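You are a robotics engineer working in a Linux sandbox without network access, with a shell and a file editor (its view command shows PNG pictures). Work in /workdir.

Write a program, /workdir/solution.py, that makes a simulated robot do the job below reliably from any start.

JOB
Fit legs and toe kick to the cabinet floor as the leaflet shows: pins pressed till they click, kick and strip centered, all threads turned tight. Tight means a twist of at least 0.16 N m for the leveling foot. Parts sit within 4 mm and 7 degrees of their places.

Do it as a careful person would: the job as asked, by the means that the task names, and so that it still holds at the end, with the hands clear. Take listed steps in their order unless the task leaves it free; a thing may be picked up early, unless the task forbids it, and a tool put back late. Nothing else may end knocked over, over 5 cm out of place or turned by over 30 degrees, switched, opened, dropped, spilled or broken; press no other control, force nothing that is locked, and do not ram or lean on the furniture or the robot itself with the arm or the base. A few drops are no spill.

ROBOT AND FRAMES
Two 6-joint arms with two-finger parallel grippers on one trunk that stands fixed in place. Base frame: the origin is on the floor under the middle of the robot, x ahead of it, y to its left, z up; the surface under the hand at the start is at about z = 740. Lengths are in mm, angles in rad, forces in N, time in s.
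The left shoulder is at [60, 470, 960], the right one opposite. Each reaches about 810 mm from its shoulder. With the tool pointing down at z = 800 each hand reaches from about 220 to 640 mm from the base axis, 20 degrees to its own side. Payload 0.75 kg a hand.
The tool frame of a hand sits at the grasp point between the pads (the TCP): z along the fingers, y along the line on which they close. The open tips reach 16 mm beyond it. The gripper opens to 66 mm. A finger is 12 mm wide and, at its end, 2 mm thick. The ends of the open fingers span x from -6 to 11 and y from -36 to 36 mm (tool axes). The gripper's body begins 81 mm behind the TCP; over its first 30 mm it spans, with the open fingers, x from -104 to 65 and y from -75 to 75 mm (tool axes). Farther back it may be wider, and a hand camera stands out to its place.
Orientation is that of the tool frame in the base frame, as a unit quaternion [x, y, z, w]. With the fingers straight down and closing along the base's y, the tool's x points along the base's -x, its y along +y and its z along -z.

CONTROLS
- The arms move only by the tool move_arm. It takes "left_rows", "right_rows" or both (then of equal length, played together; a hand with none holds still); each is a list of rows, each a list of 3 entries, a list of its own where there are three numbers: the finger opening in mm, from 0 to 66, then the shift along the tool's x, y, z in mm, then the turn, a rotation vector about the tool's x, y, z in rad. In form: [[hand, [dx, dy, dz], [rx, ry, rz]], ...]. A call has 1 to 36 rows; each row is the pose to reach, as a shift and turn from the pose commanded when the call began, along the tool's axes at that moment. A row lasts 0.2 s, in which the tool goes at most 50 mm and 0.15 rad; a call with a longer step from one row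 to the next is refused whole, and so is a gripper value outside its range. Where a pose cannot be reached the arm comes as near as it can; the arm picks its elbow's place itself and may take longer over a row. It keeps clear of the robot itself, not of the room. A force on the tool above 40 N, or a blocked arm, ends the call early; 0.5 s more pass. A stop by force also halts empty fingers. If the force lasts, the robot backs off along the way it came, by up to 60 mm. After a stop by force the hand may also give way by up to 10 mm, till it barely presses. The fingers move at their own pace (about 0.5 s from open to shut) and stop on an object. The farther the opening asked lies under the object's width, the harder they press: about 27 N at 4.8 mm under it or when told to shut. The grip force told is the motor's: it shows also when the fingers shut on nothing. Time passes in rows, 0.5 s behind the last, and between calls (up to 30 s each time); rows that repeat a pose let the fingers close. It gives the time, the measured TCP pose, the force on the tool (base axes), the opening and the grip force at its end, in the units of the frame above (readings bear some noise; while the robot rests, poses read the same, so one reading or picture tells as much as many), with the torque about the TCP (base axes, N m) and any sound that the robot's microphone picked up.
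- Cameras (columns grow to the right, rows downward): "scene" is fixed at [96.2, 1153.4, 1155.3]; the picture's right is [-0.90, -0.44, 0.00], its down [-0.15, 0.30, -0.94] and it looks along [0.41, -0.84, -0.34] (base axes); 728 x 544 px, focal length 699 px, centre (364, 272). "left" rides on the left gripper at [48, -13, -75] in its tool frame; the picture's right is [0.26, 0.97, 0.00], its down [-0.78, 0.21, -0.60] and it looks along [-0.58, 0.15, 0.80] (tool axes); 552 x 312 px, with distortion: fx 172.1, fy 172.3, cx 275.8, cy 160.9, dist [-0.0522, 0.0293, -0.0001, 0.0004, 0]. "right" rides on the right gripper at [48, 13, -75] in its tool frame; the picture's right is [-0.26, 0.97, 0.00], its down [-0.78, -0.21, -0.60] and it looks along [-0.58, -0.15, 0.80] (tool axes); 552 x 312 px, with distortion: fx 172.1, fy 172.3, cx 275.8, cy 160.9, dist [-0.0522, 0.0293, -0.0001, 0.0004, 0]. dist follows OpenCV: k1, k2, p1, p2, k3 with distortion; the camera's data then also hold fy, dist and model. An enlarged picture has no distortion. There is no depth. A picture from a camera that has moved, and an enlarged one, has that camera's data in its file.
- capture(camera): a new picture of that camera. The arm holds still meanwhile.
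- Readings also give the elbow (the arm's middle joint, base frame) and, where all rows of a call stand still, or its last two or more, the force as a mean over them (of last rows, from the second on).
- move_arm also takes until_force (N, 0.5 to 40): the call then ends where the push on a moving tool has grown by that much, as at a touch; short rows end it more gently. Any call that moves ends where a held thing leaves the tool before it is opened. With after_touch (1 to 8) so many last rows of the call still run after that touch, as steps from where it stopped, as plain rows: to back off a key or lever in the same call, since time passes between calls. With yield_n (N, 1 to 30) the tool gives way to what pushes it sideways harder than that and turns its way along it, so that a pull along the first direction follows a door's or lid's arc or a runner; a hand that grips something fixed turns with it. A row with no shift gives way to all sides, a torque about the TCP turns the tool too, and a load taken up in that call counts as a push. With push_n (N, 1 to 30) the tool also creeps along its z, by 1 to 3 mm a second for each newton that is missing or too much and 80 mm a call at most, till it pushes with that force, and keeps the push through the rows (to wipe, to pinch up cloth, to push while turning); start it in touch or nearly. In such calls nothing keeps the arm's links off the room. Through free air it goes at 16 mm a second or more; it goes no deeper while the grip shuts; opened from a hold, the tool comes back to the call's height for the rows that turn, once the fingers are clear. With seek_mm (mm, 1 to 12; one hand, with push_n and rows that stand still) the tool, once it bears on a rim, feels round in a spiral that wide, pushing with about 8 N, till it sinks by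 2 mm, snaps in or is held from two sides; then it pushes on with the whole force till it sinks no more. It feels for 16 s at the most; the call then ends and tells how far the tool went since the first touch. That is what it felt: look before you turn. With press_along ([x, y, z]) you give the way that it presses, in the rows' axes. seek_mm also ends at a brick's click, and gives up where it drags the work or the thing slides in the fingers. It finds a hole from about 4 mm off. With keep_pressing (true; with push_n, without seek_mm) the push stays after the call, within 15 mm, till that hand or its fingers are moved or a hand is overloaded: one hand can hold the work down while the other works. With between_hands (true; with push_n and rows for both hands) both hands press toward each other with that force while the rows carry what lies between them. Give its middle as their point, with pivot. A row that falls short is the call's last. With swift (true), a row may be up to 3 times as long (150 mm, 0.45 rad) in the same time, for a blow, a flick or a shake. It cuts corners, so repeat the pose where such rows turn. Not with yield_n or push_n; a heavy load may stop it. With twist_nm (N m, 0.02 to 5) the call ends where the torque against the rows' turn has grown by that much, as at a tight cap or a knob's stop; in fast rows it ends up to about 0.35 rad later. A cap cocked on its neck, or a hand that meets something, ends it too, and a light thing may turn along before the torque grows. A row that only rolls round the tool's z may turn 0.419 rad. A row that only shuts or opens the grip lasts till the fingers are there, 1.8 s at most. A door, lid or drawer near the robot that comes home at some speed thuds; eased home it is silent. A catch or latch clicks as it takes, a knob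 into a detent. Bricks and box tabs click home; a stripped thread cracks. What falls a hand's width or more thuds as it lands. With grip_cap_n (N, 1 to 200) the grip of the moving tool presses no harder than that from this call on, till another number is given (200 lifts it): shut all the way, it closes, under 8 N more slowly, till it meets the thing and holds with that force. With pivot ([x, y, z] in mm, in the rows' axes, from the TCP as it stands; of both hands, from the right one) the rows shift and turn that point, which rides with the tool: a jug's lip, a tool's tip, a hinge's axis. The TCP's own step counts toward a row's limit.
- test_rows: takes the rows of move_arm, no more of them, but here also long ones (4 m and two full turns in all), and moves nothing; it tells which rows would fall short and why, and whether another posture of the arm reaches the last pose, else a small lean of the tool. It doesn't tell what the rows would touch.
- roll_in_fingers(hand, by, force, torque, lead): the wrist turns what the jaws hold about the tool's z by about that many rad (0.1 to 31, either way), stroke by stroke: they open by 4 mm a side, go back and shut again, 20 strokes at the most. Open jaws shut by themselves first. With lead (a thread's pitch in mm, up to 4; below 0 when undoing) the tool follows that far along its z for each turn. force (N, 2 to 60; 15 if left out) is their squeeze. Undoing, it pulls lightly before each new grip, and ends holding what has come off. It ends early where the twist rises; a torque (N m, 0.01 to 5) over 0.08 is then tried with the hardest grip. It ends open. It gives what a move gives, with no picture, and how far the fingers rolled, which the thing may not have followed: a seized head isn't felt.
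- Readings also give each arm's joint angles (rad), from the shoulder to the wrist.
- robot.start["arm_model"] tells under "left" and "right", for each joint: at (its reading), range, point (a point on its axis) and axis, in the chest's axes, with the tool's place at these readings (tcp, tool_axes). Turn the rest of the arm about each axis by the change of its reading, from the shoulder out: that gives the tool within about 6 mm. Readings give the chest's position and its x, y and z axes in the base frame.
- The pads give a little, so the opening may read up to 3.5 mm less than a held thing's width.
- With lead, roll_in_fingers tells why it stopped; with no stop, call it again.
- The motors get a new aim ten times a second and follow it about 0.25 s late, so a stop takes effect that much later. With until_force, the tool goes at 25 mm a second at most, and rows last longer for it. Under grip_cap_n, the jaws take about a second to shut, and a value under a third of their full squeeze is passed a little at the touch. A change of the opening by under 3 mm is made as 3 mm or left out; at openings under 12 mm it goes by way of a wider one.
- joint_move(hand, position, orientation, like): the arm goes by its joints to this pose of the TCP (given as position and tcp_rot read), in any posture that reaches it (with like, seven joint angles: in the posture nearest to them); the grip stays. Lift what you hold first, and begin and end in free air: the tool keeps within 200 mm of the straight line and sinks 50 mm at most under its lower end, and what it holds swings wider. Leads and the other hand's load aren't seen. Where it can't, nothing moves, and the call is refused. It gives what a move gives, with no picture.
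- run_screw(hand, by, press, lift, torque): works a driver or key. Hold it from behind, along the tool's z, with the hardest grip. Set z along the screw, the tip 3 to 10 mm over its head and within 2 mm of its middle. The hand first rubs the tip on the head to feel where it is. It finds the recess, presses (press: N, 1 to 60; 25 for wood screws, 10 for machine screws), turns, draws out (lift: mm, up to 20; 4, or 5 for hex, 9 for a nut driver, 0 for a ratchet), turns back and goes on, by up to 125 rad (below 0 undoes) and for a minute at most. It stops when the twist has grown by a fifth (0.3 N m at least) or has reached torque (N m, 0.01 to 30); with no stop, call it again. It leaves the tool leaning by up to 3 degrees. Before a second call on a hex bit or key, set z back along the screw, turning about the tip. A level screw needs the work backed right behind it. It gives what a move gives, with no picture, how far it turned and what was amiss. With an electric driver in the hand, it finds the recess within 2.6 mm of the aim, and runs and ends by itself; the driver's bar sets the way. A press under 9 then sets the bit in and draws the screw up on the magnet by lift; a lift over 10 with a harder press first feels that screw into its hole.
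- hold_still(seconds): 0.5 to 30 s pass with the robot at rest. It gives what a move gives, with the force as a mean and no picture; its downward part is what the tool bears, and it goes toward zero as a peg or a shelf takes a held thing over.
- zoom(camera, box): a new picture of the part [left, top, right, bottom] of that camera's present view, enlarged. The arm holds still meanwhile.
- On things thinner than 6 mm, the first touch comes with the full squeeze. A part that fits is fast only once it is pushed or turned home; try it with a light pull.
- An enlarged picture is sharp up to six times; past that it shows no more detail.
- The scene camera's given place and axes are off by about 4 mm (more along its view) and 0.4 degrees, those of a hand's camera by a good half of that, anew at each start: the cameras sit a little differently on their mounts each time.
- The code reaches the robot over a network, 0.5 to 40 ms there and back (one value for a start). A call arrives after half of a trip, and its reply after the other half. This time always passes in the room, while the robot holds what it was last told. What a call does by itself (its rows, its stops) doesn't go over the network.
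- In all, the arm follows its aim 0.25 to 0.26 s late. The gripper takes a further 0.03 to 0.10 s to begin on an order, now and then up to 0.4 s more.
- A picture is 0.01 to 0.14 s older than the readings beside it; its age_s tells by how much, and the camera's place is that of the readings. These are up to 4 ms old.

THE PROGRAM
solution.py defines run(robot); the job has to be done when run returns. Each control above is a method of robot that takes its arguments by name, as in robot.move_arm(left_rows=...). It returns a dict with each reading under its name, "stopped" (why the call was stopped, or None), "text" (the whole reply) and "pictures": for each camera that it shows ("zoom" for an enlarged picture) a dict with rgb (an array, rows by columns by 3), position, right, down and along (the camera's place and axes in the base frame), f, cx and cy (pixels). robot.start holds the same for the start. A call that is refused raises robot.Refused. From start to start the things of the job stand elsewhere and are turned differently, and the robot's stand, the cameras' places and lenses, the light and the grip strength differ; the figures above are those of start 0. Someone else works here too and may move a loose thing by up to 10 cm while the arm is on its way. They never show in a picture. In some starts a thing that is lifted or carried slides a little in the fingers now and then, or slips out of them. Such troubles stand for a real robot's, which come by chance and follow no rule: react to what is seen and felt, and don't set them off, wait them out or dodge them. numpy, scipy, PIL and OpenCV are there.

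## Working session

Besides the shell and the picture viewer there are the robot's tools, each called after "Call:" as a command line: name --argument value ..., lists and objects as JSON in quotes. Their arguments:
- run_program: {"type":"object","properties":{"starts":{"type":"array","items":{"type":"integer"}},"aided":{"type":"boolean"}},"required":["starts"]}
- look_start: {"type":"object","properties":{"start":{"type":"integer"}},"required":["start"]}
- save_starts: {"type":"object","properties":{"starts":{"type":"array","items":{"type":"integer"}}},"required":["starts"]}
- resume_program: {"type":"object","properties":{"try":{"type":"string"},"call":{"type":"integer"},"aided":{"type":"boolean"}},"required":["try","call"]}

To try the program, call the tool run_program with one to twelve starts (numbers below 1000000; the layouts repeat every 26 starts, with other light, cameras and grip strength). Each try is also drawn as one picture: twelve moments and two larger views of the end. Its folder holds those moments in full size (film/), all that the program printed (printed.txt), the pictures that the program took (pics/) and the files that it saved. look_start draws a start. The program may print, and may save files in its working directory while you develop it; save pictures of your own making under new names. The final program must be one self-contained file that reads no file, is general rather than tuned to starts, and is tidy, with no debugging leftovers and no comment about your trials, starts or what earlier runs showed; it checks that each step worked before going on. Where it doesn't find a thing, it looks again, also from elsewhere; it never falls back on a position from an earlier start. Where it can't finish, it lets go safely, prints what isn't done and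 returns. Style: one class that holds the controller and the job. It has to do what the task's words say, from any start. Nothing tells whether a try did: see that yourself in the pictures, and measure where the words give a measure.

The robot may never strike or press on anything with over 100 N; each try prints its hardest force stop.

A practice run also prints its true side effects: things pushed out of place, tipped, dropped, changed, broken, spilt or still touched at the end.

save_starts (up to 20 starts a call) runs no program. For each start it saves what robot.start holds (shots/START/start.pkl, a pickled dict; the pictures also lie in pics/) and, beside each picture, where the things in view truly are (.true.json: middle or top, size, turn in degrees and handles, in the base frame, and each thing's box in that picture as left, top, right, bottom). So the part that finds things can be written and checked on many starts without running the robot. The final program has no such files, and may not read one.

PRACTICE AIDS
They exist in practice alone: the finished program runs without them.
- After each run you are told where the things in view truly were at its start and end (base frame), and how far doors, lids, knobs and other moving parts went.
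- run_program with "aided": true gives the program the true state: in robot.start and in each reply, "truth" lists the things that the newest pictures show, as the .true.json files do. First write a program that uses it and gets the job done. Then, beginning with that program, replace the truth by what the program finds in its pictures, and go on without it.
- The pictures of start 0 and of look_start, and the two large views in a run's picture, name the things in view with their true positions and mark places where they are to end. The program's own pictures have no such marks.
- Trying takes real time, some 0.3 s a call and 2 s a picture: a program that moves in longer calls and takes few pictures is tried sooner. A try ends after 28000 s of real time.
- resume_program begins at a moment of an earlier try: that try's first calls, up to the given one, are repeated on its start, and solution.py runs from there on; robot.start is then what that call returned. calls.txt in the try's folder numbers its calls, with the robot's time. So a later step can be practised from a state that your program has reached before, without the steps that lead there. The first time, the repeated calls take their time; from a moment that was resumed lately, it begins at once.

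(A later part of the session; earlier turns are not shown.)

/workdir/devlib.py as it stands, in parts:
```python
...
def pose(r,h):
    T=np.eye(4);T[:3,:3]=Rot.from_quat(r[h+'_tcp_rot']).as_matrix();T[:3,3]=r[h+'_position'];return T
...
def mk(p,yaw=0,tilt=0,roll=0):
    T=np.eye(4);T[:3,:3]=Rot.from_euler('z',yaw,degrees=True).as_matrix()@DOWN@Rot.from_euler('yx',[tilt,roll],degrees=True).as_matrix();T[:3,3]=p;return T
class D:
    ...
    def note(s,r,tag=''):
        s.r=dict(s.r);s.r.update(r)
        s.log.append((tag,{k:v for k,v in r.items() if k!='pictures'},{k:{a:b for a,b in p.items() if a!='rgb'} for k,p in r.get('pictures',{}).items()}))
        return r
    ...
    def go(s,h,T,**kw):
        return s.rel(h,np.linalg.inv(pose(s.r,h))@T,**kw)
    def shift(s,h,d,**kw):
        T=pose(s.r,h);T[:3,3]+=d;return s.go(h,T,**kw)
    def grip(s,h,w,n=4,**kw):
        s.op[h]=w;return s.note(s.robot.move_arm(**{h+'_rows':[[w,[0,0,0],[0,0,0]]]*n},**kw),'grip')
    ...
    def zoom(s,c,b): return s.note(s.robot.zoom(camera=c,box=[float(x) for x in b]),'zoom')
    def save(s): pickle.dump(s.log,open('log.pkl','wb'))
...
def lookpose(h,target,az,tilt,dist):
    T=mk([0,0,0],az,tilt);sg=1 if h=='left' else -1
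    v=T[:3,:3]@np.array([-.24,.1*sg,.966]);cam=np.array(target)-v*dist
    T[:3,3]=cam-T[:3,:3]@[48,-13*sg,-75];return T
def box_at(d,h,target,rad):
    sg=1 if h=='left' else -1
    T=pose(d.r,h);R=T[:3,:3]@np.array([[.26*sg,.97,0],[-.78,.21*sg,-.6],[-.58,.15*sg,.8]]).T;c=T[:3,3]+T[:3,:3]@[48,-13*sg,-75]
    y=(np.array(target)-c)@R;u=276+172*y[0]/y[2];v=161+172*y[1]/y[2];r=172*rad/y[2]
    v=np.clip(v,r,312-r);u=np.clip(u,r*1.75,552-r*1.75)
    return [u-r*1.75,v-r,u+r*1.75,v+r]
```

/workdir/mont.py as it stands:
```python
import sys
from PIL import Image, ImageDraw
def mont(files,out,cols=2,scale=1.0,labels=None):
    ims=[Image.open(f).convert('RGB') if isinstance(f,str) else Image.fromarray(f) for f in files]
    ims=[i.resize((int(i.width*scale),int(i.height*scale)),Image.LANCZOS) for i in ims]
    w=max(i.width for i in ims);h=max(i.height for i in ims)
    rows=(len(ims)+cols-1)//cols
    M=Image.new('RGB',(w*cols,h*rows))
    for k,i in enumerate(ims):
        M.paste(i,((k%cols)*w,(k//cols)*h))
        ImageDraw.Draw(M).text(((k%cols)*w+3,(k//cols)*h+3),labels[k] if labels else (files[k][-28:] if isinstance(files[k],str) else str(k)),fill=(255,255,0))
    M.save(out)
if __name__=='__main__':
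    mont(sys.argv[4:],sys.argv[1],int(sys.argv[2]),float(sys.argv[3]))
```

```bash
cd /workdir; cat >> devlib.py <<'E'
SG={'left':-1,'right':1};JI=[0,1,3,4,5,6]
def rx(a): c,s=np.cos(a),np.sin(a);return np.array([[1,0,0],[0,c,-s],[0,s,c]])
def ry(a): c,s=np.cos(a),np.sin(a);return np.array([[c,0,s],[0,1,0],[-s,0,c]])
def rz(a): c,s=np.cos(a),np.sin(a);return np.array([[c,-s,0],[s,c,0],[0,0,1]])
L1,L2,L3,A1=np.hypot(300,59.55),300.,199.8,np.arctan2(59.55,300)
def fk(h,q):
    g=SG[h];A=rz(g*q[0]);B=A@ry(q[1]+q[2]-np.pi/2);R=B@rx(g*q[3])@ry(q[4])@rx(g*q[5])@ry(np.pi/2)
    T=np.eye(4);T[:3,:3]=R;T[:3,3]=np.array([60,-470*g,960])+A@[L1*np.sin(q[1]+A1),0,L1*np.cos(q[1]+A1)]+B[:,0]*L2+R[:,2]*L3;return T
def ik(h,T,flip=False):
    g=SG[h];w=T[:3,3]-T[:3,2]*L3-[60,-470*g,960];r=np.hypot(*w[:2]);d=np.linalg.norm(w)
    if d>L1+L2-.5: return None
    az=np.arctan2(w[1],w[0]);a=np.arctan2(r,w[2])-np.arccos((L1*L1+d*d-L2*L2)/(2*L1*d));e=np.pi-np.arccos((L1*L1+L2*L2-d*d)/(2*L1*L2))
    q1=a-A1;q2=e+A1;M=(rz(az)@ry(q1+q2-np.pi/2)).T@T[:3,:3]@ry(-np.pi/2);s=-1 if flip else 1
    return np.array([g*az,q1,q2,g*np.arctan2(s*M[1,0],-s*M[2,0]),s*np.arccos(M[0,0]),g*np.arctan2(s*M[0,1],s*M[0,2])])
def jgo(d,h,T,flip=False,hold=2,**kw):
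    q0=np.array(d.r[h+'_joint angles'])[JI];q1=ik(h,T,flip);T0=np.linalg.inv(fk(h,q0))
    for n in range(1,35):
        P=[T0@fk(h,q0+(q1-q0)*k/n) for k in range(n+1)]
        rows=[[d.op[h],list(p[:3,3]),list(Rot.from_matrix(p[:3,:3]).as_rotvec())] for p in P]
        if max(np.linalg.norm(np.diff([r[1] for r in rows],axis=0),axis=1))<48 and max(np.linalg.norm(np.diff([r[2] for r in rows],axis=0),axis=1))<.145: break
    return d.note(d.robot.move_arm(**{h+'_rows':rows[1:]+[rows[-1]]*hold},**kw),'move')
E
python3 - <<'E'
import pickle,numpy as np
from devlib import *
np.set_printoptions(suppress=True,precision=3)
log=pickle.load(open('runs/005_start3/log.pkl','rb'))
for h in SG:
    E=[];Q=[]
    for e in log:
        if e[0]=='move':
            r=e[1];q=np.array(r[h+'_joint angles'])[JI];A=fk(h,q);B=pose(r,h)
            E.append(np.r_[(np.linalg.inv(A)@B)[:3,3],Rot.from_matrix(A[:3,:3]@B[:3,:3].T).as_rotvec(degrees=True)]);Q.append(ik(h,A)-q)
    print(np.mean(E,0),np.std(E,0),np.abs(Q).max(0))
for T in [mk([560,330,1000],-90,-90,0),mk([560,330,1000],-90,-90,0)@X if 0 else mk([560,330,1000],-90,-90,0)]: print(T,ik('left',T))
E
cat > exp.py <<'E'
def run(robot):
    d=D(robot);h='left'
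    def H(p,roll):
        T=mk(p,-90,-90);T[:3,:3]=T[:3,:3]@rz(roll);return T
    c=robot.start['pictures']['scene'];R=np.array([c['right'],c['down'],c['along']]).T
    for roll,op in((0,66),(np.pi/2,66),(np.pi/2,20)):
        T=H([480,200,1150],roll)
        jgo(d,h,T);d.go(h,T,hold=2)
        if op<66:d.grip(h,op)
        y=(T[:3,3]-T[:3,2]*80-c['position'])@R;u=c['cx']+c['f']*y[0]/y[2];v=c['cy']+c['f']*y[1]/y[2]
        d.zoom('scene',[u-120,v-90,u+120,v+90])
    jgo(d,h,mk([400,300,900],-20));d.go(h,mk([400,300,900],-20))
    rng=np.random.default_rng(0)
    for ax in range(3):
        for s in [1]*7+[-1]*12:
            v=np.zeros(3);v[ax]=s
            d.note(robot.move_arm(left_rows=[[20,list(v),[0,0,0]]]*2),f'step{ax}')
    for k in range(8):
        T=mk([400+rng.uniform(-60,100),300+rng.uniform(-100,100),880],rng.uniform(-60,30))
        d.log.append(('target',T,h));jgo(d,h,T)
        for i in range(4): d.go(h,T,hold=2)
    d.save()
E
cat devlib.py exp.py > solution.py
```

```text
[-0.092 -0.059 -0.058  0.026  0.03  -0.047] [0.248 0.252 0.317 0.062 0.068 0.056] [0. 0. 0. 0. 0. 0.]
[-0.111  0.076 -0.044 -0.052  0.031 -0.013] [0.147 0.201 0.244 0.057 0.052 0.065] [0. 0. 0. 0. 0. 0.]
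[[  -0.    1.    0.  560.]
 [   0.    0.   -1.  330.]
 [  -1.    0.   -0. 1000.]
 [   0.    0.    0.    1.]] [-0.119  0.717  1.366  1.512  1.675 -2.086]
[[  -0.    1.    0.  560.]
 [   0.    0.   -1.  330.]
 [  -1.    0.   -0. 1000.]
 [   0.    0.    0.    1.]] [-0.119  0.717  1.366  1.512  1.675 -2.086]
```

Call:
run_program --starts '[3]'

```text
start 3: the program ran to its end; ended at 134 s after 109 calls; force stops 0; side effects: none; picture: runs/007_start3/film.png
truly, at the start (base frame, mm): cabinet floor panel middle [408.0, 102.0, 749.0], turned -94.0 degrees; leg socket middle [307.0, 358.0, 757.0], turned -12.0 degrees; square leg middle [315.0, -163.0, 791.0], turned -155.0 degrees; leg socket middle [344.0, 426.0, 757.0], turned 1.0 degrees; square leg middle [510.0, -146.0, 791.0], turned 163.0 degrees; leg socket middle [487.0, 373.0, 757.0], turned -37.0 degrees; square leg middle [504.0, -284.0, 791.0], turned -51.0 degrees; leg socket middle [463.0, 632.0, 757.0], turned 22.0 degrees; square leg middle [298.0, -260.0, 791.0], turned -24.0 degrees; toe kick clip middle [679.0, 465.0, 754.0], turned 158.0 degrees; toe kick clip middle [724.0, 341.0, 754.0], turned -5.0 degrees; toe kick middle [660.0, 89.0, 786.0], turned -91.0 degrees; sealing strip middle [607.0, 170.0, 748.0], turned -90.0 degrees; locking pin middle [578.0, 636.0, 748.0], turned -171.0 degrees; leveling foot middle [439.0, -429.0, 752.0], turned -22.0 degrees; locking pin middle [447.0, 478.0, 748.0], turned -154.0 degrees
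truly, at the end (base frame, mm): cabinet floor panel middle [408.0, 102.0, 749.0], turned -94.0 degrees; leg socket middle [307.0, 358.0, 757.0], turned -12.0 degrees; square leg middle [315.0, -163.0, 791.0], turned -155.0 degrees; leg socket middle [344.0, 426.0, 757.0], turned 1.0 degrees; square leg middle [510.0, -146.0, 791.0], turned 163.0 degrees; leg socket middle [487.0, 373.0, 757.0], turned -37.0 degrees; square leg middle [504.0, -284.0, 791.0], turned -51.0 degrees; leg socket middle [463.0, 632.0, 757.0], turned 22.0 degrees; square leg middle [298.0, -260.0, 791.0], turned -24.0 degrees; toe kick clip middle [679.0, 465.0, 754.0], turned 158.0 degrees; toe kick clip middle [724.0, 341.0, 754.0], turned -5.0 degrees; toe kick middle [660.0, 89.0, 786.0], turned -91.0 degrees; sealing strip middle [607.0, 170.0, 748.0], turned -90.0 degrees; locking pin middle [578.0, 636.0, 748.0], turned -171.0 degrees; leveling foot middle [439.0, -429.0, 752.0], turned -22.0 degrees; locking pin middle [447.0, 478.0, 748.0], turned -154.0 degrees
```

```bash
cd /workdir; R=$(ls -d runs/* | tail -1); python3 - $R <<'E'
import pickle,numpy as np,sys,glob,cv2
from devlib import *
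np.set_printoptions(suppress=True,precision=1,linewidth=200)
log=pickle.load(open(sys.argv[1]+'/log.pkl','rb'));fs=sorted(glob.glob(sys.argv[1]+'/pics/*zoom.png'));k=0;ims=[];T=None;st={}
for e in log:
    if e[0]=='zoom':
        im=cv2.imread(fs[k]);im=(255*(im/255.)**.6).astype(np.uint8);p=e[2]['zoom'];R=np.array([p['right'],p['down'],p['along']]).T
        def pr(x): y=(last[:3,:3]@x+last[:3,3]-p['position'])@R;return (int(p['cx']+p['f']*y[0]/y[2]),int(p['cy']+p['f']*y[1]/y[2]))
        for a in range(-120,121,20):
            for z in range(-200,21,20):
                x=[0,a,z] if k==0 and 0 else ([a,0,z] if abs(last[2,1])>.7 else [0,a,z]);cv2.circle(im,pr(np.array(x,float)),2 if a and z%100 else 3,(0,0,255) if a and z%100 else (0,255,0),-1)
        print(last.round(2)[:3].ravel());ims.append(im);k+=1
    elif e[0]=='target':T=e[1];print()
    else:
        prev=last if 'last' in dir() else None;last=pose(e[1],'left')
        if e[0].startswith('step'): st.setdefault(e[0],[]).append(last[:3,3]-prev[:3,3])
        elif T is not None: print(last[:3,3]-T[:3,3],Rot.from_matrix(last[:3,:3]@T[:3,:3].T).as_rotvec(degrees=True),end=' ')
print()
for s in st: print(s,'\n',np.cumsum(st[s],0).T)
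cv2.imwrite('tmp/a.png',np.hstack(ims[:2]))
E
```

```text
[   0.     1.     0.   481.     0.     0.    -1.   199.1   -1.     0.     0.  1149.2]
[   1.     0.     0.   481.6    0.     0.    -1.   200.6   -0.     1.     0.  1149.2]
[   1.     0.    -0.   479.8   -0.    -0.    -1.   200.4   -0.     1.    -0.  1148.8]

[2.1 0.  6.6] [-0.4 -0.8  0.4] [-0.4 -1.2  1.6] [ 0.   0.  -0.1] [-0.4 -1.1  0.3] [ 0.1  0.1 -0.1] [0.2 0.  0.3] [ 0.1  0.1 -0.1] [ 0.6 -0.2  0.2] [ 0.   0.  -0.1] 
[ 0.5 -1.7 -5.6] [ 0.1  0.2 -0. ] [0.1 0.8 1.2] [-0.1 -0.1  0.4] [-0.   0.8  1.2] [-0.1 -0.1 -0. ] [1.1 0.3 1.1] [-0.2 -0.5 -0. ] [-0.6 -0.2  0.9] [-0.2 -0.2 -0. ] 
[-4.1  0.6 -3.8] [0.  0.3 0.3] [ 0.  -0.1  0.9] [ 0.   0.3 -0.3] [ 2.6 -0.1 -0.1] [ 0.1 -0.2 -0.1] [ 1.9 -0.4 -0.1] [-0.  -0.1 -0.2] [-0.2  0.1 -1.7] [ 0.1  0.2 -0.2] 
[-3.7 -0.6  2.6] [0.  0.  0.5] [-1.7  1.  -0.2] [0.  0.3 0. ] [ 1.6  0.2 -0.1] [-0.1 -0.1  0. ] [1.8 0.2 0. ] [-0.1 -0.1  0. ] [1.7 0.2 0. ] [-0.1 -0.1  0. ] 
[-2.9 -1.6  0.1] [ 0.3 -0.1 -0.4] [-0.6  1.4 -0.2] [ 0.1 -0.1  0.3] [ 0.1  1.1 -0.5] [ 0.1 -0.1  0.3] [-0.1 -0.6 -0.3] [-0.1  0.2 -0.3] [ 0.6 -0.3  0.1] [-0.1  0.2  0.1] 
[ 2.7 -3.3 -2.5] [-0.1  0.1  0. ] [-0.2 -0.1 -0.5] [-0.1 -0.2  0. ] [ 0.2  1.2 -0.2] [-0.1 -0.3 -0.1] [-2.6  1.9  0. ] [0.2 0.4 0. ] [-1.1  0.8  1. ] [0.1 0.2 0. ] 
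[1.2 0.2 2.4] [-0.1 -0.7  0.2] [ 0.1 -0.  -0.1] [-0.1  0.1 -0.3] [ 0.2 -0.1  0. ] [-0.1  0.1  0.1] [ 0.4 -0.2  0. ] [0.  0.  0.1] [ 0.6 -0.2  0. ] [ 0.3 -0.2 -0.3] 
[-0.2 -0.8 -3.1] [0.  0.3 0. ] [-1.2 -0.3 -2.1] [0.1 0.6 0. ] [1.1 0.8 1.3] [-0.  -0.2 -0.1] [0.5 0.4 1.3] [-0.  -0.3  0. ] [0.4 0.4 1.4] [-0.  -0.3  0. ] 
step0 
 [[-0.7 -1.2 -1.9 -3.6 -4.1 -4.2 -5.7 -5.6 -5.7 -5.6 -5.5 -4.7 -3.3 -2.3 -1.2 -0.4  0.9  1.1  2.9]
 [ 0.5  0.7  1.1  2.2  2.5  2.5  2.9  2.9  3.   3.   2.9  2.8  2.   1.5  1.1  0.7  0.4  0.3 -0.4]
 [-0.7 -0.6 -0.7 -0.5 -0.1 -0.6  0.2  0.2  0.3  0.4  0.5  1.1  2.7  3.3  3.8  3.   3.4  3.6  3.3]]
step1 
 [[ 0.4  0.9  1.6  2.1  2.5  2.9  3.2  3.3  3.3  2.9  2.7  2.6  2.3  1.8  1.7  0.8  0.8  0.2  0.1]
 [ 0.3  1.3  2.4  3.1  3.9  4.5  5.   5.   5.   4.   3.6  3.1  2.5  0.8  0.4 -0.9 -1.2 -2.6 -3.1]
 [ 0.2  0.2  0.1  0.1  0.1  0.5  0.6  0.6  0.6  0.6  0.5  0.5  0.7  0.7  0.7  0.8  0.8  0.8  0.9]]
step2 
 [[-0.1 -0.2  0.4  0.3  1.7  1.6  1.7  1.5  1.4  1.4  1.   0.4 -0.7 -0.7 -1.2 -1.6 -1.4 -2.1 -1.9]
 [-0.4 -0.8 -0.9 -1.1 -1.4 -1.4 -1.9 -1.8 -1.8 -1.8 -1.3 -1.2 -0.7 -0.7 -0.5 -0.2 -0.3 -1.  -0.7]
 [ 0.2  0.2 -0.2 -1.4 -1.5 -1.7 -2.9 -3.1 -3.2 -3.3 -3.5 -3.4 -3.3 -3.2 -3.1 -2.5 -2.  -1.7 -1.2]]
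```

View /workdir/tmp/a.png

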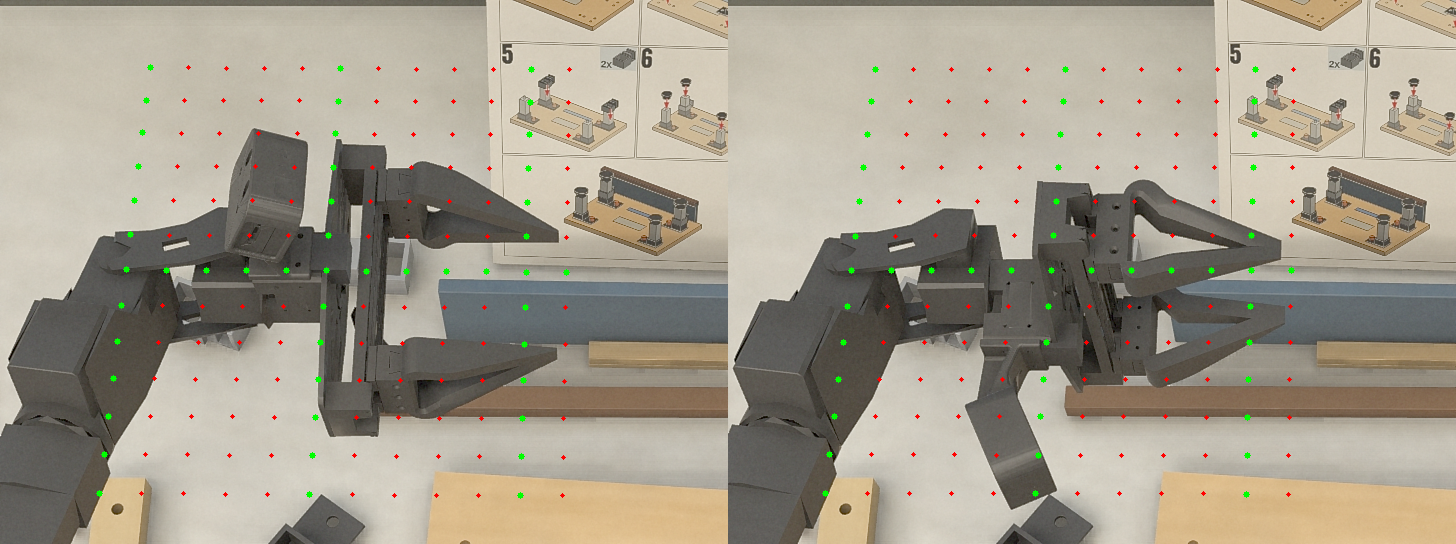

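```bash
cd /workdir
mkdir -p src; cat > src/a_geom.py <<'E'
"""Fit legs, clips, feet, toe kick and sealing strip to a cabinet floor panel with two arms."""
from functools import lru_cache
from types import SimpleNamespace as Record

import cv2
import numpy as np
from scipy.optimize import least_squares
from scipy.spatial import ConvexHull
from scipy.spatial.transform import Rotation

PI = np.pi
DEG = PI / 180
EX, EY, EZ = np.eye(3)


# ---------------------------------------------------------------- rigid frames

def turn(vector):
    return cv2.Rodrigues(np.asarray(vector, float))[0]


def rotvec(R):
    return Rotation.from_matrix(R[:3, :3]).as_rotvec()


def frame(p=(0, 0, 0), R=None):
    T = np.eye(4)
    T[:3, 3] = p
    if R is not None:
        T[:3, :3] = R
    return T


def inv(T):
    return frame(-T[:3, 3] @ T[:3, :3], T[:3, :3].T)


def apply(T, P):
    return np.asarray(P) @ T[:3, :3].T + T[:3, 3]


def moved(T, shift):
    return frame(T[:3, 3] + shift, T[:3, :3])


def nudged(T, x):
    """T shifted by x[:3] and turned about its origin by x[3:], both in the outer axes."""
    return frame(T[:3, 3] + x[:3], turn(x[3:]) @ T[:3, :3])


def gap(A, B):
    """The nudge that takes B to A."""
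    return np.r_[A[:3, 3] - B[:3, 3], rotvec(A[:3, :3] @ B[:3, :3].T)]


def unit(v):
    v = np.asarray(v, float)
    return v / np.maximum(np.linalg.norm(v, axis=-1, keepdims=True), 1e-9)


def norm(v):
    return float(np.linalg.norm(v))


def skew(v):
    return np.cross(np.eye(3), v)


def angle_between(a, b):
    return float(np.arccos(np.clip(unit(a) @ unit(b), -1, 1)))


def aligning(a, b):
    """The least rotation that takes direction a to direction b."""
    return turn(unit(np.cross(a, b)) * angle_between(a, b))


def spread(mm, degrees, axes=np.eye(3), lever=(0, 0, 0)):
    """Covariance of a nudge, given along axes, with the turns about a point at lever from the origin."""
    M = np.kron(np.eye(2), axes)
    M[:3, 3:] = skew(lever) @ axes
    sigma = np.r_[np.broadcast_to(mm, 3), np.broadcast_to(degrees, 3) * DEG]
    return M @ np.diag(sigma ** 2) @ M.T


# ---------------------------------------------------------------- shapes

def shape(boxes=(), rods=(), hulls=(), rings=(), patches=(), step=1.5):
    """Convex solids with sampled edges.

    boxes: x0, x1, y0, y1, z0, z1, edge radius. rods: x, y, z0, z1, radius, edge radius.
    hulls: corner points. rings: x, y, z, radius of a bore. patches: x0, x1, y0, y1, z of a label.
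    """
    corners, edges = [np.array(h, float) for h in hulls], []

    def line(a, b, n1, n2, bevel, flat=False):
        count = max(1, round(norm(b - a) / step))
        for t in (np.arange(count) + .5) / count:
            edges.append([*(a + t * (b - a)), *unit(b - a), *n1, *n2, bevel, flat])

    def circle(x, y, z, radius, n1, side, bevel, flat=False):
        for a in np.linspace(0, 2 * PI, max(14, round(2 * PI * radius / step)), endpoint=False):
            out = np.array([np.cos(a), np.sin(a), 0])
            edges.append([*([x, y, z] + radius * out), *np.cross(EZ, out), *n1, *(side * out), bevel, flat])

    for box in boxes:
        span = np.reshape(box[:6], (3, 2)).astype(float)
        corners.append(np.array([[x, y, z] for x in span[0] for y in span[1] for z in span[2]]))
        for k in range(3):
            i, j = (k + 1) % 3, (k + 2) % 3
            for si, sj in np.ndindex(2, 2):
                ends = np.zeros((2, 3))
                ends[:, k], ends[:, i], ends[:, j] = span[k], span[i, si], span[j, sj]
                line(*ends, np.eye(3)[i] * (2 * si - 1), np.eye(3)[j] * (2 * sj - 1), box[6])
    for x, y, z0, z1, radius, bevel in rods:
        a = np.linspace(0, 2 * PI, 16, endpoint=False)
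        corners.append(np.array([[x + radius * np.cos(t), y + radius * np.sin(t), z] for t in a for z in (z0, z1)]))
        circle(x, y, z0, radius, -EZ, 1, bevel)
        circle(x, y, z1, radius, EZ, 1, bevel)
    for x, y, z, radius in rings:
        circle(x, y, z, radius, EZ, 0, 0, True)
    for x0, x1, y0, y1, z in patches:
        loop = np.array([[x0, y0, z], [x1, y0, z], [x1, y1, z], [x0, y1, z]], float)
        for a, b in zip(loop, np.roll(loop, 1, 0)):
            line(a, b, EZ, 0 * EZ, 0, True)
    planes = [np.unique(ConvexHull(c).equations.round(5), axis=0) for c in corners]
    points = np.vstack(corners)
    s = Record(corners=corners, planes=np.vstack(planes), first=np.cumsum([0] + [len(p) for p in planes[:-1]]),
               rods=rods, step=step, low=points.min(0), high=points.max(0), edges=np.reshape(edges, (-1, 14)))
    s.middle, s.radius = (s.low + s.high) / 2, norm(s.high - s.low) / 2
    p, n1, n2 = s.edges[:, :3], s.edges[:, 6:9], s.edges[:, 9:12]
    filled = sum(distance(s, p + .3 * (a * n1 + b * n2)) < 0 for a in (-1, 1) for b in (-1, 1))
    s.edges[filled != 1, 12] = 0
    s.edges[filled == 3, 6:12] = 0
    s.edges = s.edges[(filled % 2 == 1) | (s.edges[:, 13] > 0)]
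    return s


def distance(s, P):
    """Lower bound of the distance from points to a shape; below zero inside it."""
    return np.maximum.reduceat(P @ s.planes[:, :3].T + s.planes[:, 3], s.first, axis=1).min(1)


def hidden(s, P, eye, skin=.25):
    """Which points the shape hides from the eye (all in the shape's frame)."""
    height = P @ s.planes[:, :3].T + s.planes[:, 3] + skin
    rate = (eye - P) @ s.planes[:, :3].T
    t = -height / np.where(abs(rate) < 1e-9, 1e-9, rate)
    enter = np.maximum.reduceat(np.where(rate <= -1e-9, t, 0), s.first, axis=1)
    leave = np.minimum.reduceat(np.where(rate > -1e-9, t, 1), s.first, axis=1)
    return (np.maximum(enter, 0) < np.minimum(leave, 1)).any(1)


def outline(s, eye):
    """Points, tangents and weights of the edges that a shape shows to an eye in its own frame."""
    e = s.edges
    P, D, n1, n2, bevel = e[:, :3], e[:, 3:6], e[:, 6:9], e[:, 9:12], e[:, 12:13]
    ray = unit(eye - P)
    f1, f2 = (n1 * ray).sum(1), (n2 * ray).sum(1)
    rim = f1 * f2 < 0
    side = unit(np.cross(D, ray))
    side *= np.sign((side * (n1 + n2)).sum(1))[:, None]
    P = P + bevel * (np.where(rim[:, None], side, unit(n1 + n2)) - n1 - n2)
    front = (np.maximum(f1, f2) > .02) | ~n1.any(1)
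    weight = np.where(rim | (e[:, 13] > 0), 1, np.where(n1.any(1) & (e[:, 12] < .6), .5, .25))
    test, P, D, weight = [e[front, :3]], [P[front]], [D[front]], [weight[front]]
    for x, y, z0, z1, radius, bevel in s.rods:
        away = eye[:2] - [x, y]
        if norm(away) > 1.05 * radius:
            z = np.arange(z0 + bevel + .5, z1 - bevel, s.step)
            for a in np.arctan2(away[1], away[0]) + np.arccos(radius / norm(away)) * np.array([-1, 1]):
                P.append(np.c_[np.tile([x + radius * np.cos(a), y + radius * np.sin(a)], (len(z), 1)), z])
                test.append(P[-1])
                D.append(np.tile(EZ, (len(z), 1)))
                weight.append(np.ones(len(z)))
    seen = ~hidden(s, np.vstack(test), eye)
    return np.vstack(P)[seen], np.vstack(D)[seen], np.concatenate(weight)[seen]


def tube(outer, inner, z0, z1, bevel=0):
    """The four walls of a square tube, by its half widths."""
    return [(-outer, outer, inner, outer, z0, z1, bevel), (-outer, outer, -outer, -inner, z0, z1, bevel),
            (inner, outer, -inner, inner, z0, z1, bevel), (-outer, -inner, -inner, inner, z0, z1, bevel)]

E
cat > src/c_vis.py <<'E'

# ---------------------------------------------------------------- pictures

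def make_view(picture, T, screens=()):
    """A picture with its camera pose; screens are (shape, pose) pairs that may stand in the way."""
    rgb = np.asarray(picture['rgb'], np.float32)
    smooth = cv2.GaussianBlur(rgb, (0, 0), .7)
    gx, gy = (cv2.Sobel(smooth, -1, *d, scale=1 / 8) for d in ((1, 0), (0, 1)))
    grain = float(np.median(np.sqrt((gx ** 2 + gy ** 2).mean(2))))
    return Record(rgb=smooth, gx=gx, gy=gy, grain=max(grain, .3), T=T, f=picture['f'], screens=list(screens),
                  centre=np.array([picture['cx'], picture['cy']]) - .5, size=np.array(rgb.shape[1::-1]), ridges=None)


def project(view, P):
    Y = (P - view.T[:3, 3]) @ view.T[:3, :3]
    depth = np.maximum(Y[..., 2:], 1.)
    return Y[..., :2] / depth * view.f + view.centre, depth[..., 0]


def on_plane(view, uv, z):
    """Where the rays through pixels meet a level plane."""
    uv = np.asarray(uv, float)
    ray = np.concatenate([(uv - view.centre) / view.f, np.ones_like(uv[..., :1])], -1) @ view.T[:3, :3].T
    return view.T[:3, 3] + ray * ((z - view.T[2, 3]) / np.minimum(ray[..., 2:], -1e-3))


def in_picture(view, uv, margin=3):
    return ((uv > margin) & (uv < view.size - 1 - margin)).all(-1)


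def sample(image, uv):
    uv = uv.astype(np.float32)
    return cv2.remap(image, uv[..., 0], uv[..., 1], cv2.INTER_LINEAR, borderMode=cv2.BORDER_REPLICATE)


def unscreened(view, P, screens=()):
    free = np.ones(len(P), bool)
    for s, T in [*view.screens, *screens]:
        back = inv(T)
        free &= ~hidden(s, apply(back, P), apply(back, view.T[:3, 3]))
    return free


def visible_edges(view, s, T, screens=()):
    """Edge points of a posed shape in view: world points, pixel normals and weights."""
    P, D, weight = outline(s, apply(inv(T), view.T[:3, 3]))
    P, D = apply(T, P), D @ T[:3, :3].T
    uv, depth = project(view, P)
    along = project(view, P + .1 * D)[0] - uv
    length = np.linalg.norm(along, axis=1) * 10
    keep = in_picture(view, uv) & (depth > 20)
    keep[keep] = unscreened(view, P[keep], screens)
    weight = weight * np.minimum(1, length * s.step / 2) * np.minimum(1, 2 * length * depth / view.f)
    return P[keep], unit(along[keep])[:, ::-1] * [1, -1], weight[keep]


def edge_peaks(view, uv, normal, reach):
    """Along each normal: the offsets and strengths (0 to 1) of the edges that cross it."""
    offsets = np.arange(-reach - 1, reach + 2, dtype=float)
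    line = uv[:, None] + offsets[:, None] * normal[:, None]
    tangent = (normal[:, ::-1] * [1, -1])[:, None]
    gx, gy = (sum(sample(g, line + t * tangent) for t in (-1.2, 0, 1.2)) / 3 for g in (view.gx, view.gy))
    nx, ny = normal[:, None, :1], normal[:, None, 1:]
    across = np.sqrt(((gx * nx + gy * ny) ** 2).mean(2))
    astray = np.sqrt(((gx * ny - gy * nx) ** 2).mean(2))
    a, b, c = across[:, :-2], across[:, 1:-1], across[:, 2:]
    peak = (b > a) & (b >= c) & (astray[:, 1:-1] < .45 * b)
    sharp = np.maximum(b - .8 * np.minimum(np.roll(across, 3, 1), np.roll(across, -3, 1))[:, 1:-1], 0)
    fine = np.clip(.5 * (a - c) / np.minimum(a - 2 * b + c, -1e-6), -.5, .5)
    return offsets[1:-1] + fine, peak * sharp ** 2 / (sharp ** 2 + (2 * view.grain) ** 2)


def fit(s, T0, prior, views, screens=(), blur=4., start=None):
    """The pose near T0 (covariance prior) that lays the shape's edges on those of the pictures.

    blur is how many pixels the start may be off. The result also tells the share of the edges
    that were found (score), how much of them was in view (seen) and the covariance (cov).
    """
    T, stiff = T0 if start is None else start, np.linalg.inv(prior)
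    result = Record(T=T, score=0., seen=0., cov=prior, info=0 * stiff)
    for sigma in [*np.geomspace(max(blur, .8), .8, 2 + int(2 * np.log2(max(blur, 1)))), .7]:
        found = []
        for view in views:
            P, normal, weight = visible_edges(view, s, T, screens)
            if len(P):
                uv = project(view, P)[0]
                found.append((view, apply(inv(T), P), normal, weight, uv,
                              *edge_peaks(view, uv, normal, int(2.5 * sigma + 1))))
        if not found:
            return result
        for _ in range(3):
            H, g, hit, total = np.zeros((6, 6)), np.zeros(6), 0, 0
            for view, local, normal, weight, uv0, offset, strength in found:
                P = apply(T, local)
                uv, depth = project(view, P)
                miss = offset - ((uv - uv0) * normal).sum(1)[:, None]
                like = strength * np.exp(-.5 * (miss / sigma) ** 2)
                mass = like.sum(1)
                pull = np.c_[normal * view.f, -((uv - view.centre) * normal).sum(1)] / depth[:, None] @ view.T[:3, :3].T
                J = np.c_[pull, np.cross(P - T[:3, 3], pull)]
                w = weight ** 2 * mass / (mass + .15) / (2 * sigma ** 2 + 1)
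                H += J.T @ (J * w[:, None])
                g += J.T @ (w * (like * miss).sum(1) / (mass + 1e-9))
                hit += weight @ (strength * np.exp(-.5 * (miss / 1.2) ** 2)).max(1)
                total += weight.sum()
            T = nudged(T, np.linalg.solve(H + stiff, g - stiff @ gap(T, T0)))
        result = Record(T=T, score=hit / max(total, 1e-6), seen=total, cov=np.linalg.inv(H + stiff), info=H)
    return result


def ridges(view):
    """Eight maps, one for each edge direction, of how near a clear edge lies."""
    if view.ridges is None:
        xx, xy, yy = ((a * b).mean(2) for a, b in ((view.gx, view.gx), (view.gx, view.gy), (view.gy, view.gy)))
        size, angle = np.sqrt(xx + yy), .5 * np.arctan2(2 * xy, xx - yy)
        normal = np.stack([np.cos(angle), np.sin(angle)], -1)
        grid = np.stack(np.meshgrid(*map(np.arange, view.size)), -1)
        near = [sample(size, grid + k * normal) for k in (-1, 1, -3, 3)]
        sharp = np.maximum(size - .8 * np.minimum(*near[2:]), 0) * (size >= np.maximum(*near[:2]))
        strength = sharp ** 2 / (sharp ** 2 + (3 * view.grain) ** 2)
        maps = [(strength * np.maximum(np.cos(2 * (angle - k * PI / 8)), 0) ** 3).astype(np.float32) for k in range(8)]
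        view.ridges = {0: np.array(maps)}
    return view.ridges


def soft_ridges(view, radius):
    maps = ridges(view)
    if radius not in maps:
        soft = [cv2.GaussianBlur(m, (0, 0), radius) * 2.5 * radius for m in maps[0]]
        maps[radius] = np.minimum(np.array(soft), 1)
    return maps[radius]


def vote(view, s, T, shifts, grid, screens=(), most=90):
    """For each shift of the posed shape, the share of its edges near edges of the picture; and their weight."""
    P, normal, weight = visible_edges(view, s, T, screens)
    if weight.sum() < 4:
        return np.zeros(len(shifts)), 0.
    total, pick = weight.sum(), np.linspace(0, len(P) - 1, min(most, len(P))).astype(int)
    P, normal, weight = P[pick], normal[pick], weight[pick]
    uv, depth = project(view, P + shifts[:, None])
    maps = soft_ridges(view, int(np.clip(round(.5 * grid * view.f / np.median(depth)), 1, 6)))
    u, v = np.moveaxis(np.clip(np.rint(uv), 0, view.size - 1).astype(int), -1, 0)
    direction = np.rint(np.arctan2(normal[:, 1], normal[:, 0]) * 8 / PI).astype(int) % 8
    return (maps[direction, v, u] * in_picture(view, uv, 0)) @ weight / weight.sum(), total

E
cat > dv.py <<'E'
# dev helpers: load source modules, draw overlays
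import glob,pickle,json,sys,os
for f in sorted(glob.glob('/workdir/src/[a-e]_*.py')): exec(compile(open(f).read(),f,'exec'))
np.set_printoptions(suppress=True,precision=2,linewidth=200)
from mont import mont
def camT(p): return frame(p['position'],Rotation.from_matrix(np.array([p['right'],p['down'],p['along']]).T).as_matrix())
def loadpic(f):
    p=json.load(open(f[:-4]+'.json'));p['rgb']=cv2.imread(f)[...,::-1].copy();return p
def draw(view,items,scale=1,gamma=.7,screens=()):
    im=(255*(np.clip(view.rgb,0,255)/255)**gamma).astype(np.uint8)
    im=cv2.resize(im,None,fx=scale,fy=scale,interpolation=cv2.INTER_CUBIC)
    for it in items:
        s,T=it[:2];col=it[2] if len(it)>2 else (0,255,0)
        P,n,w=visible_edges(view,s,T,screens)
        for (u,v) in (project(view,P)[0]+.5)*scale-.5: cv2.circle(im,(int(u*16),int(v*16)),12,col,-1,cv2.LINE_AA,4)
    return im
E
cat > exp.py <<'E'
def run(robot):
    d=D(robot)
    def views(h,name,t,vs,rad,dist=150):
        for az,tilt in vs:
            T=lookpose(h,t,az,tilt,dist);q=ik(h,T)
            if q is None or q[4]<.25 or abs(q[5])>3 or abs(q[3])>2.2: print('skip',name,az,tilt);continue
            U=T.copy();U[2,3]+=40
            if ik(h,U) is not None: jgo(d,h,U,hold=0)
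            jgo(d,h,T)
            d.log.append(('target',T,h,name,t));d.zoom(h,box_at(d,h,t,rad))
        d.shift(h,[0,0,60])
    views('left','socket',[463,632,757],[(-50,-40),(20,0),(100,-35),(130,-45),(-90,-50),(190,-10),(-100,-20)],50)
    views('left','block',[445,520,757],[(0,0),(-90,-30),(70,-40)],115,220)
    views('left','clip',[679,465,754],[(0,-25),(-45,-40),(45,-40)],42)
    views('left','strip',[607,360,748],[(-50,-45),(-85,-50)],30)
    views('left','stand',[655,100,750],[(-45,-35),(-20,-35)],90,230)
    views('left','kick',[663,279,790],[(-70,-45)],60,190)
    views('left','panel',[400,102,758],[(-60,0),(-90,-10)],120,270)
    d.zoom('left',[190,100,360,197]);d.grip('left',30);d.zoom('left',[190,100,360,197]);d.zoom('left',[0,0,552,312])
    d.save()
E
cat devlib.py exp.py > solution.py
```

```text
(no output)
```

Call:
run_program --starts '[3]'

```text
start 3: the program crashed; ended at 23 s after 16 calls; force stops 0; side effects: none; picture: runs/008_start3/film.png
truly, at the start (base frame, mm): cabinet floor panel middle [408.0, 102.0, 749.0], turned -94.0 degrees; leg socket middle [307.0, 358.0, 757.0], turned -12.0 degrees; square leg middle [315.0, -163.0, 791.0], turned -155.0 degrees; leg socket middle [344.0, 426.0, 757.0], turned 1.0 degrees; square leg middle [510.0, -146.0, 791.0], turned 163.0 degrees; leg socket middle [487.0, 373.0, 757.0], turned -37.0 degrees; square leg middle [504.0, -284.0, 791.0], turned -51.0 degrees; leg socket middle [463.0, 632.0, 757.0], turned 22.0 degrees; square leg middle [298.0, -260.0, 791.0], turned -24.0 degrees; toe kick clip middle [679.0, 465.0, 754.0], turned 158.0 degrees; toe kick clip middle [724.0, 341.0, 754.0], turned -5.0 degrees; toe kick middle [660.0, 89.0, 786.0], turned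 -91.0 degrees; sealing strip middle [607.0, 170.0, 748.0], turned -90.0 degrees; locking pin middle [578.0, 636.0, 748.0], turned -171.0 degrees; leveling foot middle [439.0, -429.0, 752.0], turned -22.0 degrees; locking pin middle [447.0, 478.0, 748.0], turned -154.0 degrees
truly, at the end (base frame, mm): cabinet floor panel middle [408.0, 102.0, 749.0], turned -94.0 degrees; leg socket middle [307.0, 358.0, 757.0], turned -12.0 degrees; square leg middle [315.0, -163.0, 791.0], turned -155.0 degrees; leg socket middle [344.0, 426.0, 757.0], turned 1.0 degrees; square leg middle [510.0, -146.0, 791.0], turned 163.0 degrees; leg socket middle [487.0, 373.0, 757.0], turned -37.0 degrees; square leg middle [504.0, -284.0, 791.0], turned -51.0 degrees; leg socket middle [463.0, 632.0, 757.0], turned 22.0 degrees; square leg middle [298.0, -260.0, 791.0], turned -24.0 degrees; toe kick clip middle [679.0, 465.0, 754.0], turned 158.0 degrees; toe kick clip middle [724.0, 341.0, 754.0], turned -5.0 degrees; toe kick middle [660.0, 89.0, 786.0], turned -91.0 degrees; sealing strip middle [607.0, 170.0, 748.0], turned -90.0 degrees; locking pin middle [578.0, 636.0, 748.0], turned -171.0 degrees; leveling foot middle [439.0, -429.0, 752.0], turned -22.0 degrees; locking pin middle [447.0, 478.0, 748.0], turned -154.0 degrees
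Traceback (most recent call last):
  File "solution.py", line 73, in run
    views('left','socket',[463,632,757],[(-50,-40),(20,0),(100,-35),(130,-45),(-90,-50),(190,-10),(-100,-20)],50)
    ~~~~~^^^^^^^^^^^^^^^^^^^^^^^^^^^^^^^^^^^^^^^^^^^^^^^^^^^^^^^^^^^^^^^^^^^^^^^^^^^^^^^^^^^^^^^^^^^^^^^^^^^^^^^^
  File "solution.py", line 69, in views
    if ik(h,U) is not None: jgo(d,h,U,hold=0)
                            ~~~^^^^^^^^^^^^^^
  File "solution.py", line 61, in jgo
    return d.note(d.robot.move_arm(**{h+'_rows':rows[1:]+[rows[-1]]*hold},**kw),'move')
                  ~~~~~~~~~~~~~~~~^^^^^^^^^^^^^^^^^^^^^^^^^^^^^^^^^^^^^^^^^^^^^
Refused: row 1 steps farther than a row can; nothing moved
```

```bash
cd /workdir; R=$(ls -d runs/* | tail -1); python3 mont.py tmp/a.png 4 0.75 $(ls $R/pics/*zoom.png)
```

```text
(no output)
```

View /workdir/tmp/a.png

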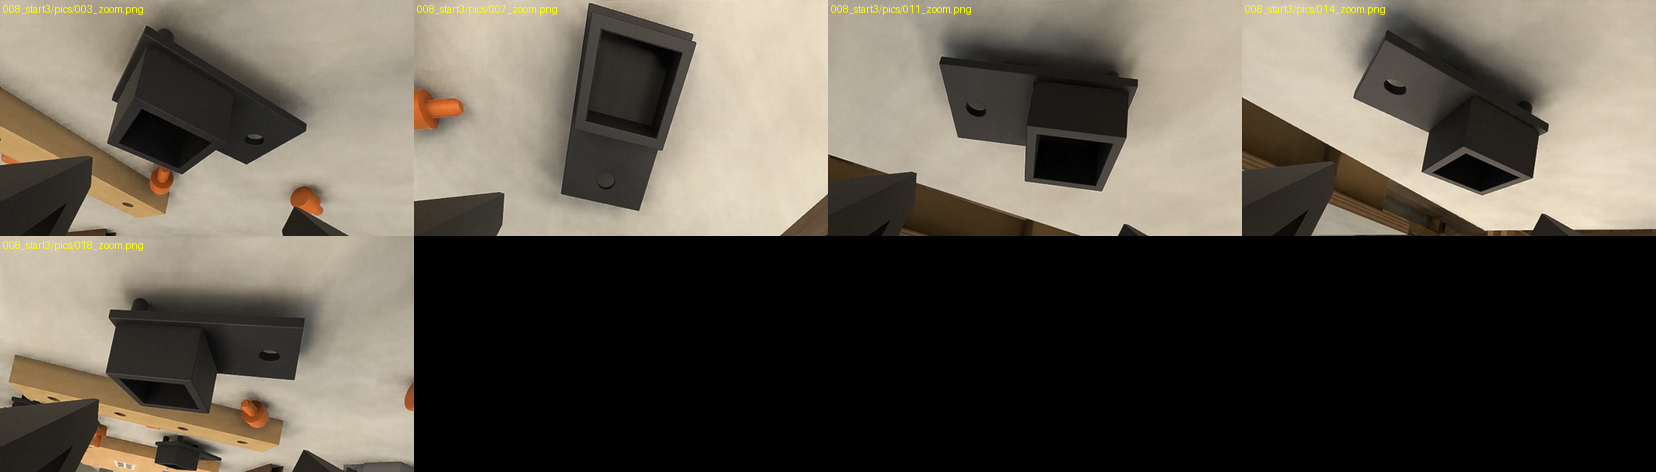

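```bash
cd /workdir; python3 - <<'E'
s=open('devlib.py').read()
s=s.replace("q1=ik(h,T,flip);T0=","q1=ik(h,T,flip)\n    if abs(q1-q0).sum()>2.8:\n        jgo(d,h,fk(h,q0+(q1-q0)*2/abs(q1-q0).sum()),hold=0);return jgo(d,h,T,flip,hold,**kw)\n    T0=")
open('devlib.py','w').write(s)
s=open('exp.py').read()
s='\n'.join(l for l in s.split('\n') if "'socket'" not in l)
open('exp.py','w').write(s)
E
cat devlib.py exp.py > solution.py
```

```text
(no output)
```

Call:
run_program --starts '[3]'

```text
start 3: the program ran to its end; ended at 64 s after 62 calls; force stops 0; side effects: none; picture: runs/009_start3/film.png
truly, at the start (base frame, mm): cabinet floor panel middle [408.0, 102.0, 749.0], turned -94.0 degrees; leg socket middle [307.0, 358.0, 757.0], turned -12.0 degrees; square leg middle [315.0, -163.0, 791.0], turned -155.0 degrees; leg socket middle [344.0, 426.0, 757.0], turned 1.0 degrees; square leg middle [510.0, -146.0, 791.0], turned 163.0 degrees; leg socket middle [487.0, 373.0, 757.0], turned -37.0 degrees; square leg middle [504.0, -284.0, 791.0], turned -51.0 degrees; leg socket middle [463.0, 632.0, 757.0], turned 22.0 degrees; square leg middle [298.0, -260.0, 791.0], turned -24.0 degrees; toe kick clip middle [679.0, 465.0, 754.0], turned 158.0 degrees; toe kick clip middle [724.0, 341.0, 754.0], turned -5.0 degrees; toe kick middle [660.0, 89.0, 786.0], turned -91.0 degrees; sealing strip middle [607.0, 170.0, 748.0], turned -90.0 degrees; locking pin middle [578.0, 636.0, 748.0], turned -171.0 degrees; leveling foot middle [439.0, -429.0, 752.0], turned -22.0 degrees; locking pin middle [447.0, 478.0, 748.0], turned -154.0 degrees
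truly, at the end (base frame, mm): cabinet floor panel middle [408.0, 102.0, 749.0], turned -94.0 degrees; leg socket middle [307.0, 358.0, 757.0], turned -12.0 degrees; square leg middle [315.0, -163.0, 791.0], turned -155.0 degrees; leg socket middle [344.0, 426.0, 757.0], turned 1.0 degrees; square leg middle [510.0, -146.0, 791.0], turned 163.0 degrees; leg socket middle [487.0, 373.0, 757.0], turned -37.0 degrees; square leg middle [504.0, -284.0, 791.0], turned -51.0 degrees; leg socket middle [463.0, 632.0, 757.0], turned 22.0 degrees; square leg middle [298.0, -260.0, 791.0], turned -24.0 degrees; toe kick clip middle [679.0, 465.0, 754.0], turned 158.0 degrees; toe kick clip middle [724.0, 341.0, 754.0], turned -5.0 degrees; toe kick middle [660.0, 89.0, 786.0], turned -91.0 degrees; sealing strip middle [607.0, 170.0, 748.0], turned -90.0 degrees; locking pin middle [578.0, 636.0, 748.0], turned -171.0 degrees; leveling foot middle [439.0, -429.0, 752.0], turned -22.0 degrees; locking pin middle [447.0, 478.0, 748.0], turned -154.0 degrees
```

```bash
cd /workdir; R=$(ls -d runs/* | tail -1); python3 mont.py tmp/a.png 4 0.75 $(ls $R/pics/*zoom.png)
```

```text
(no output)
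```

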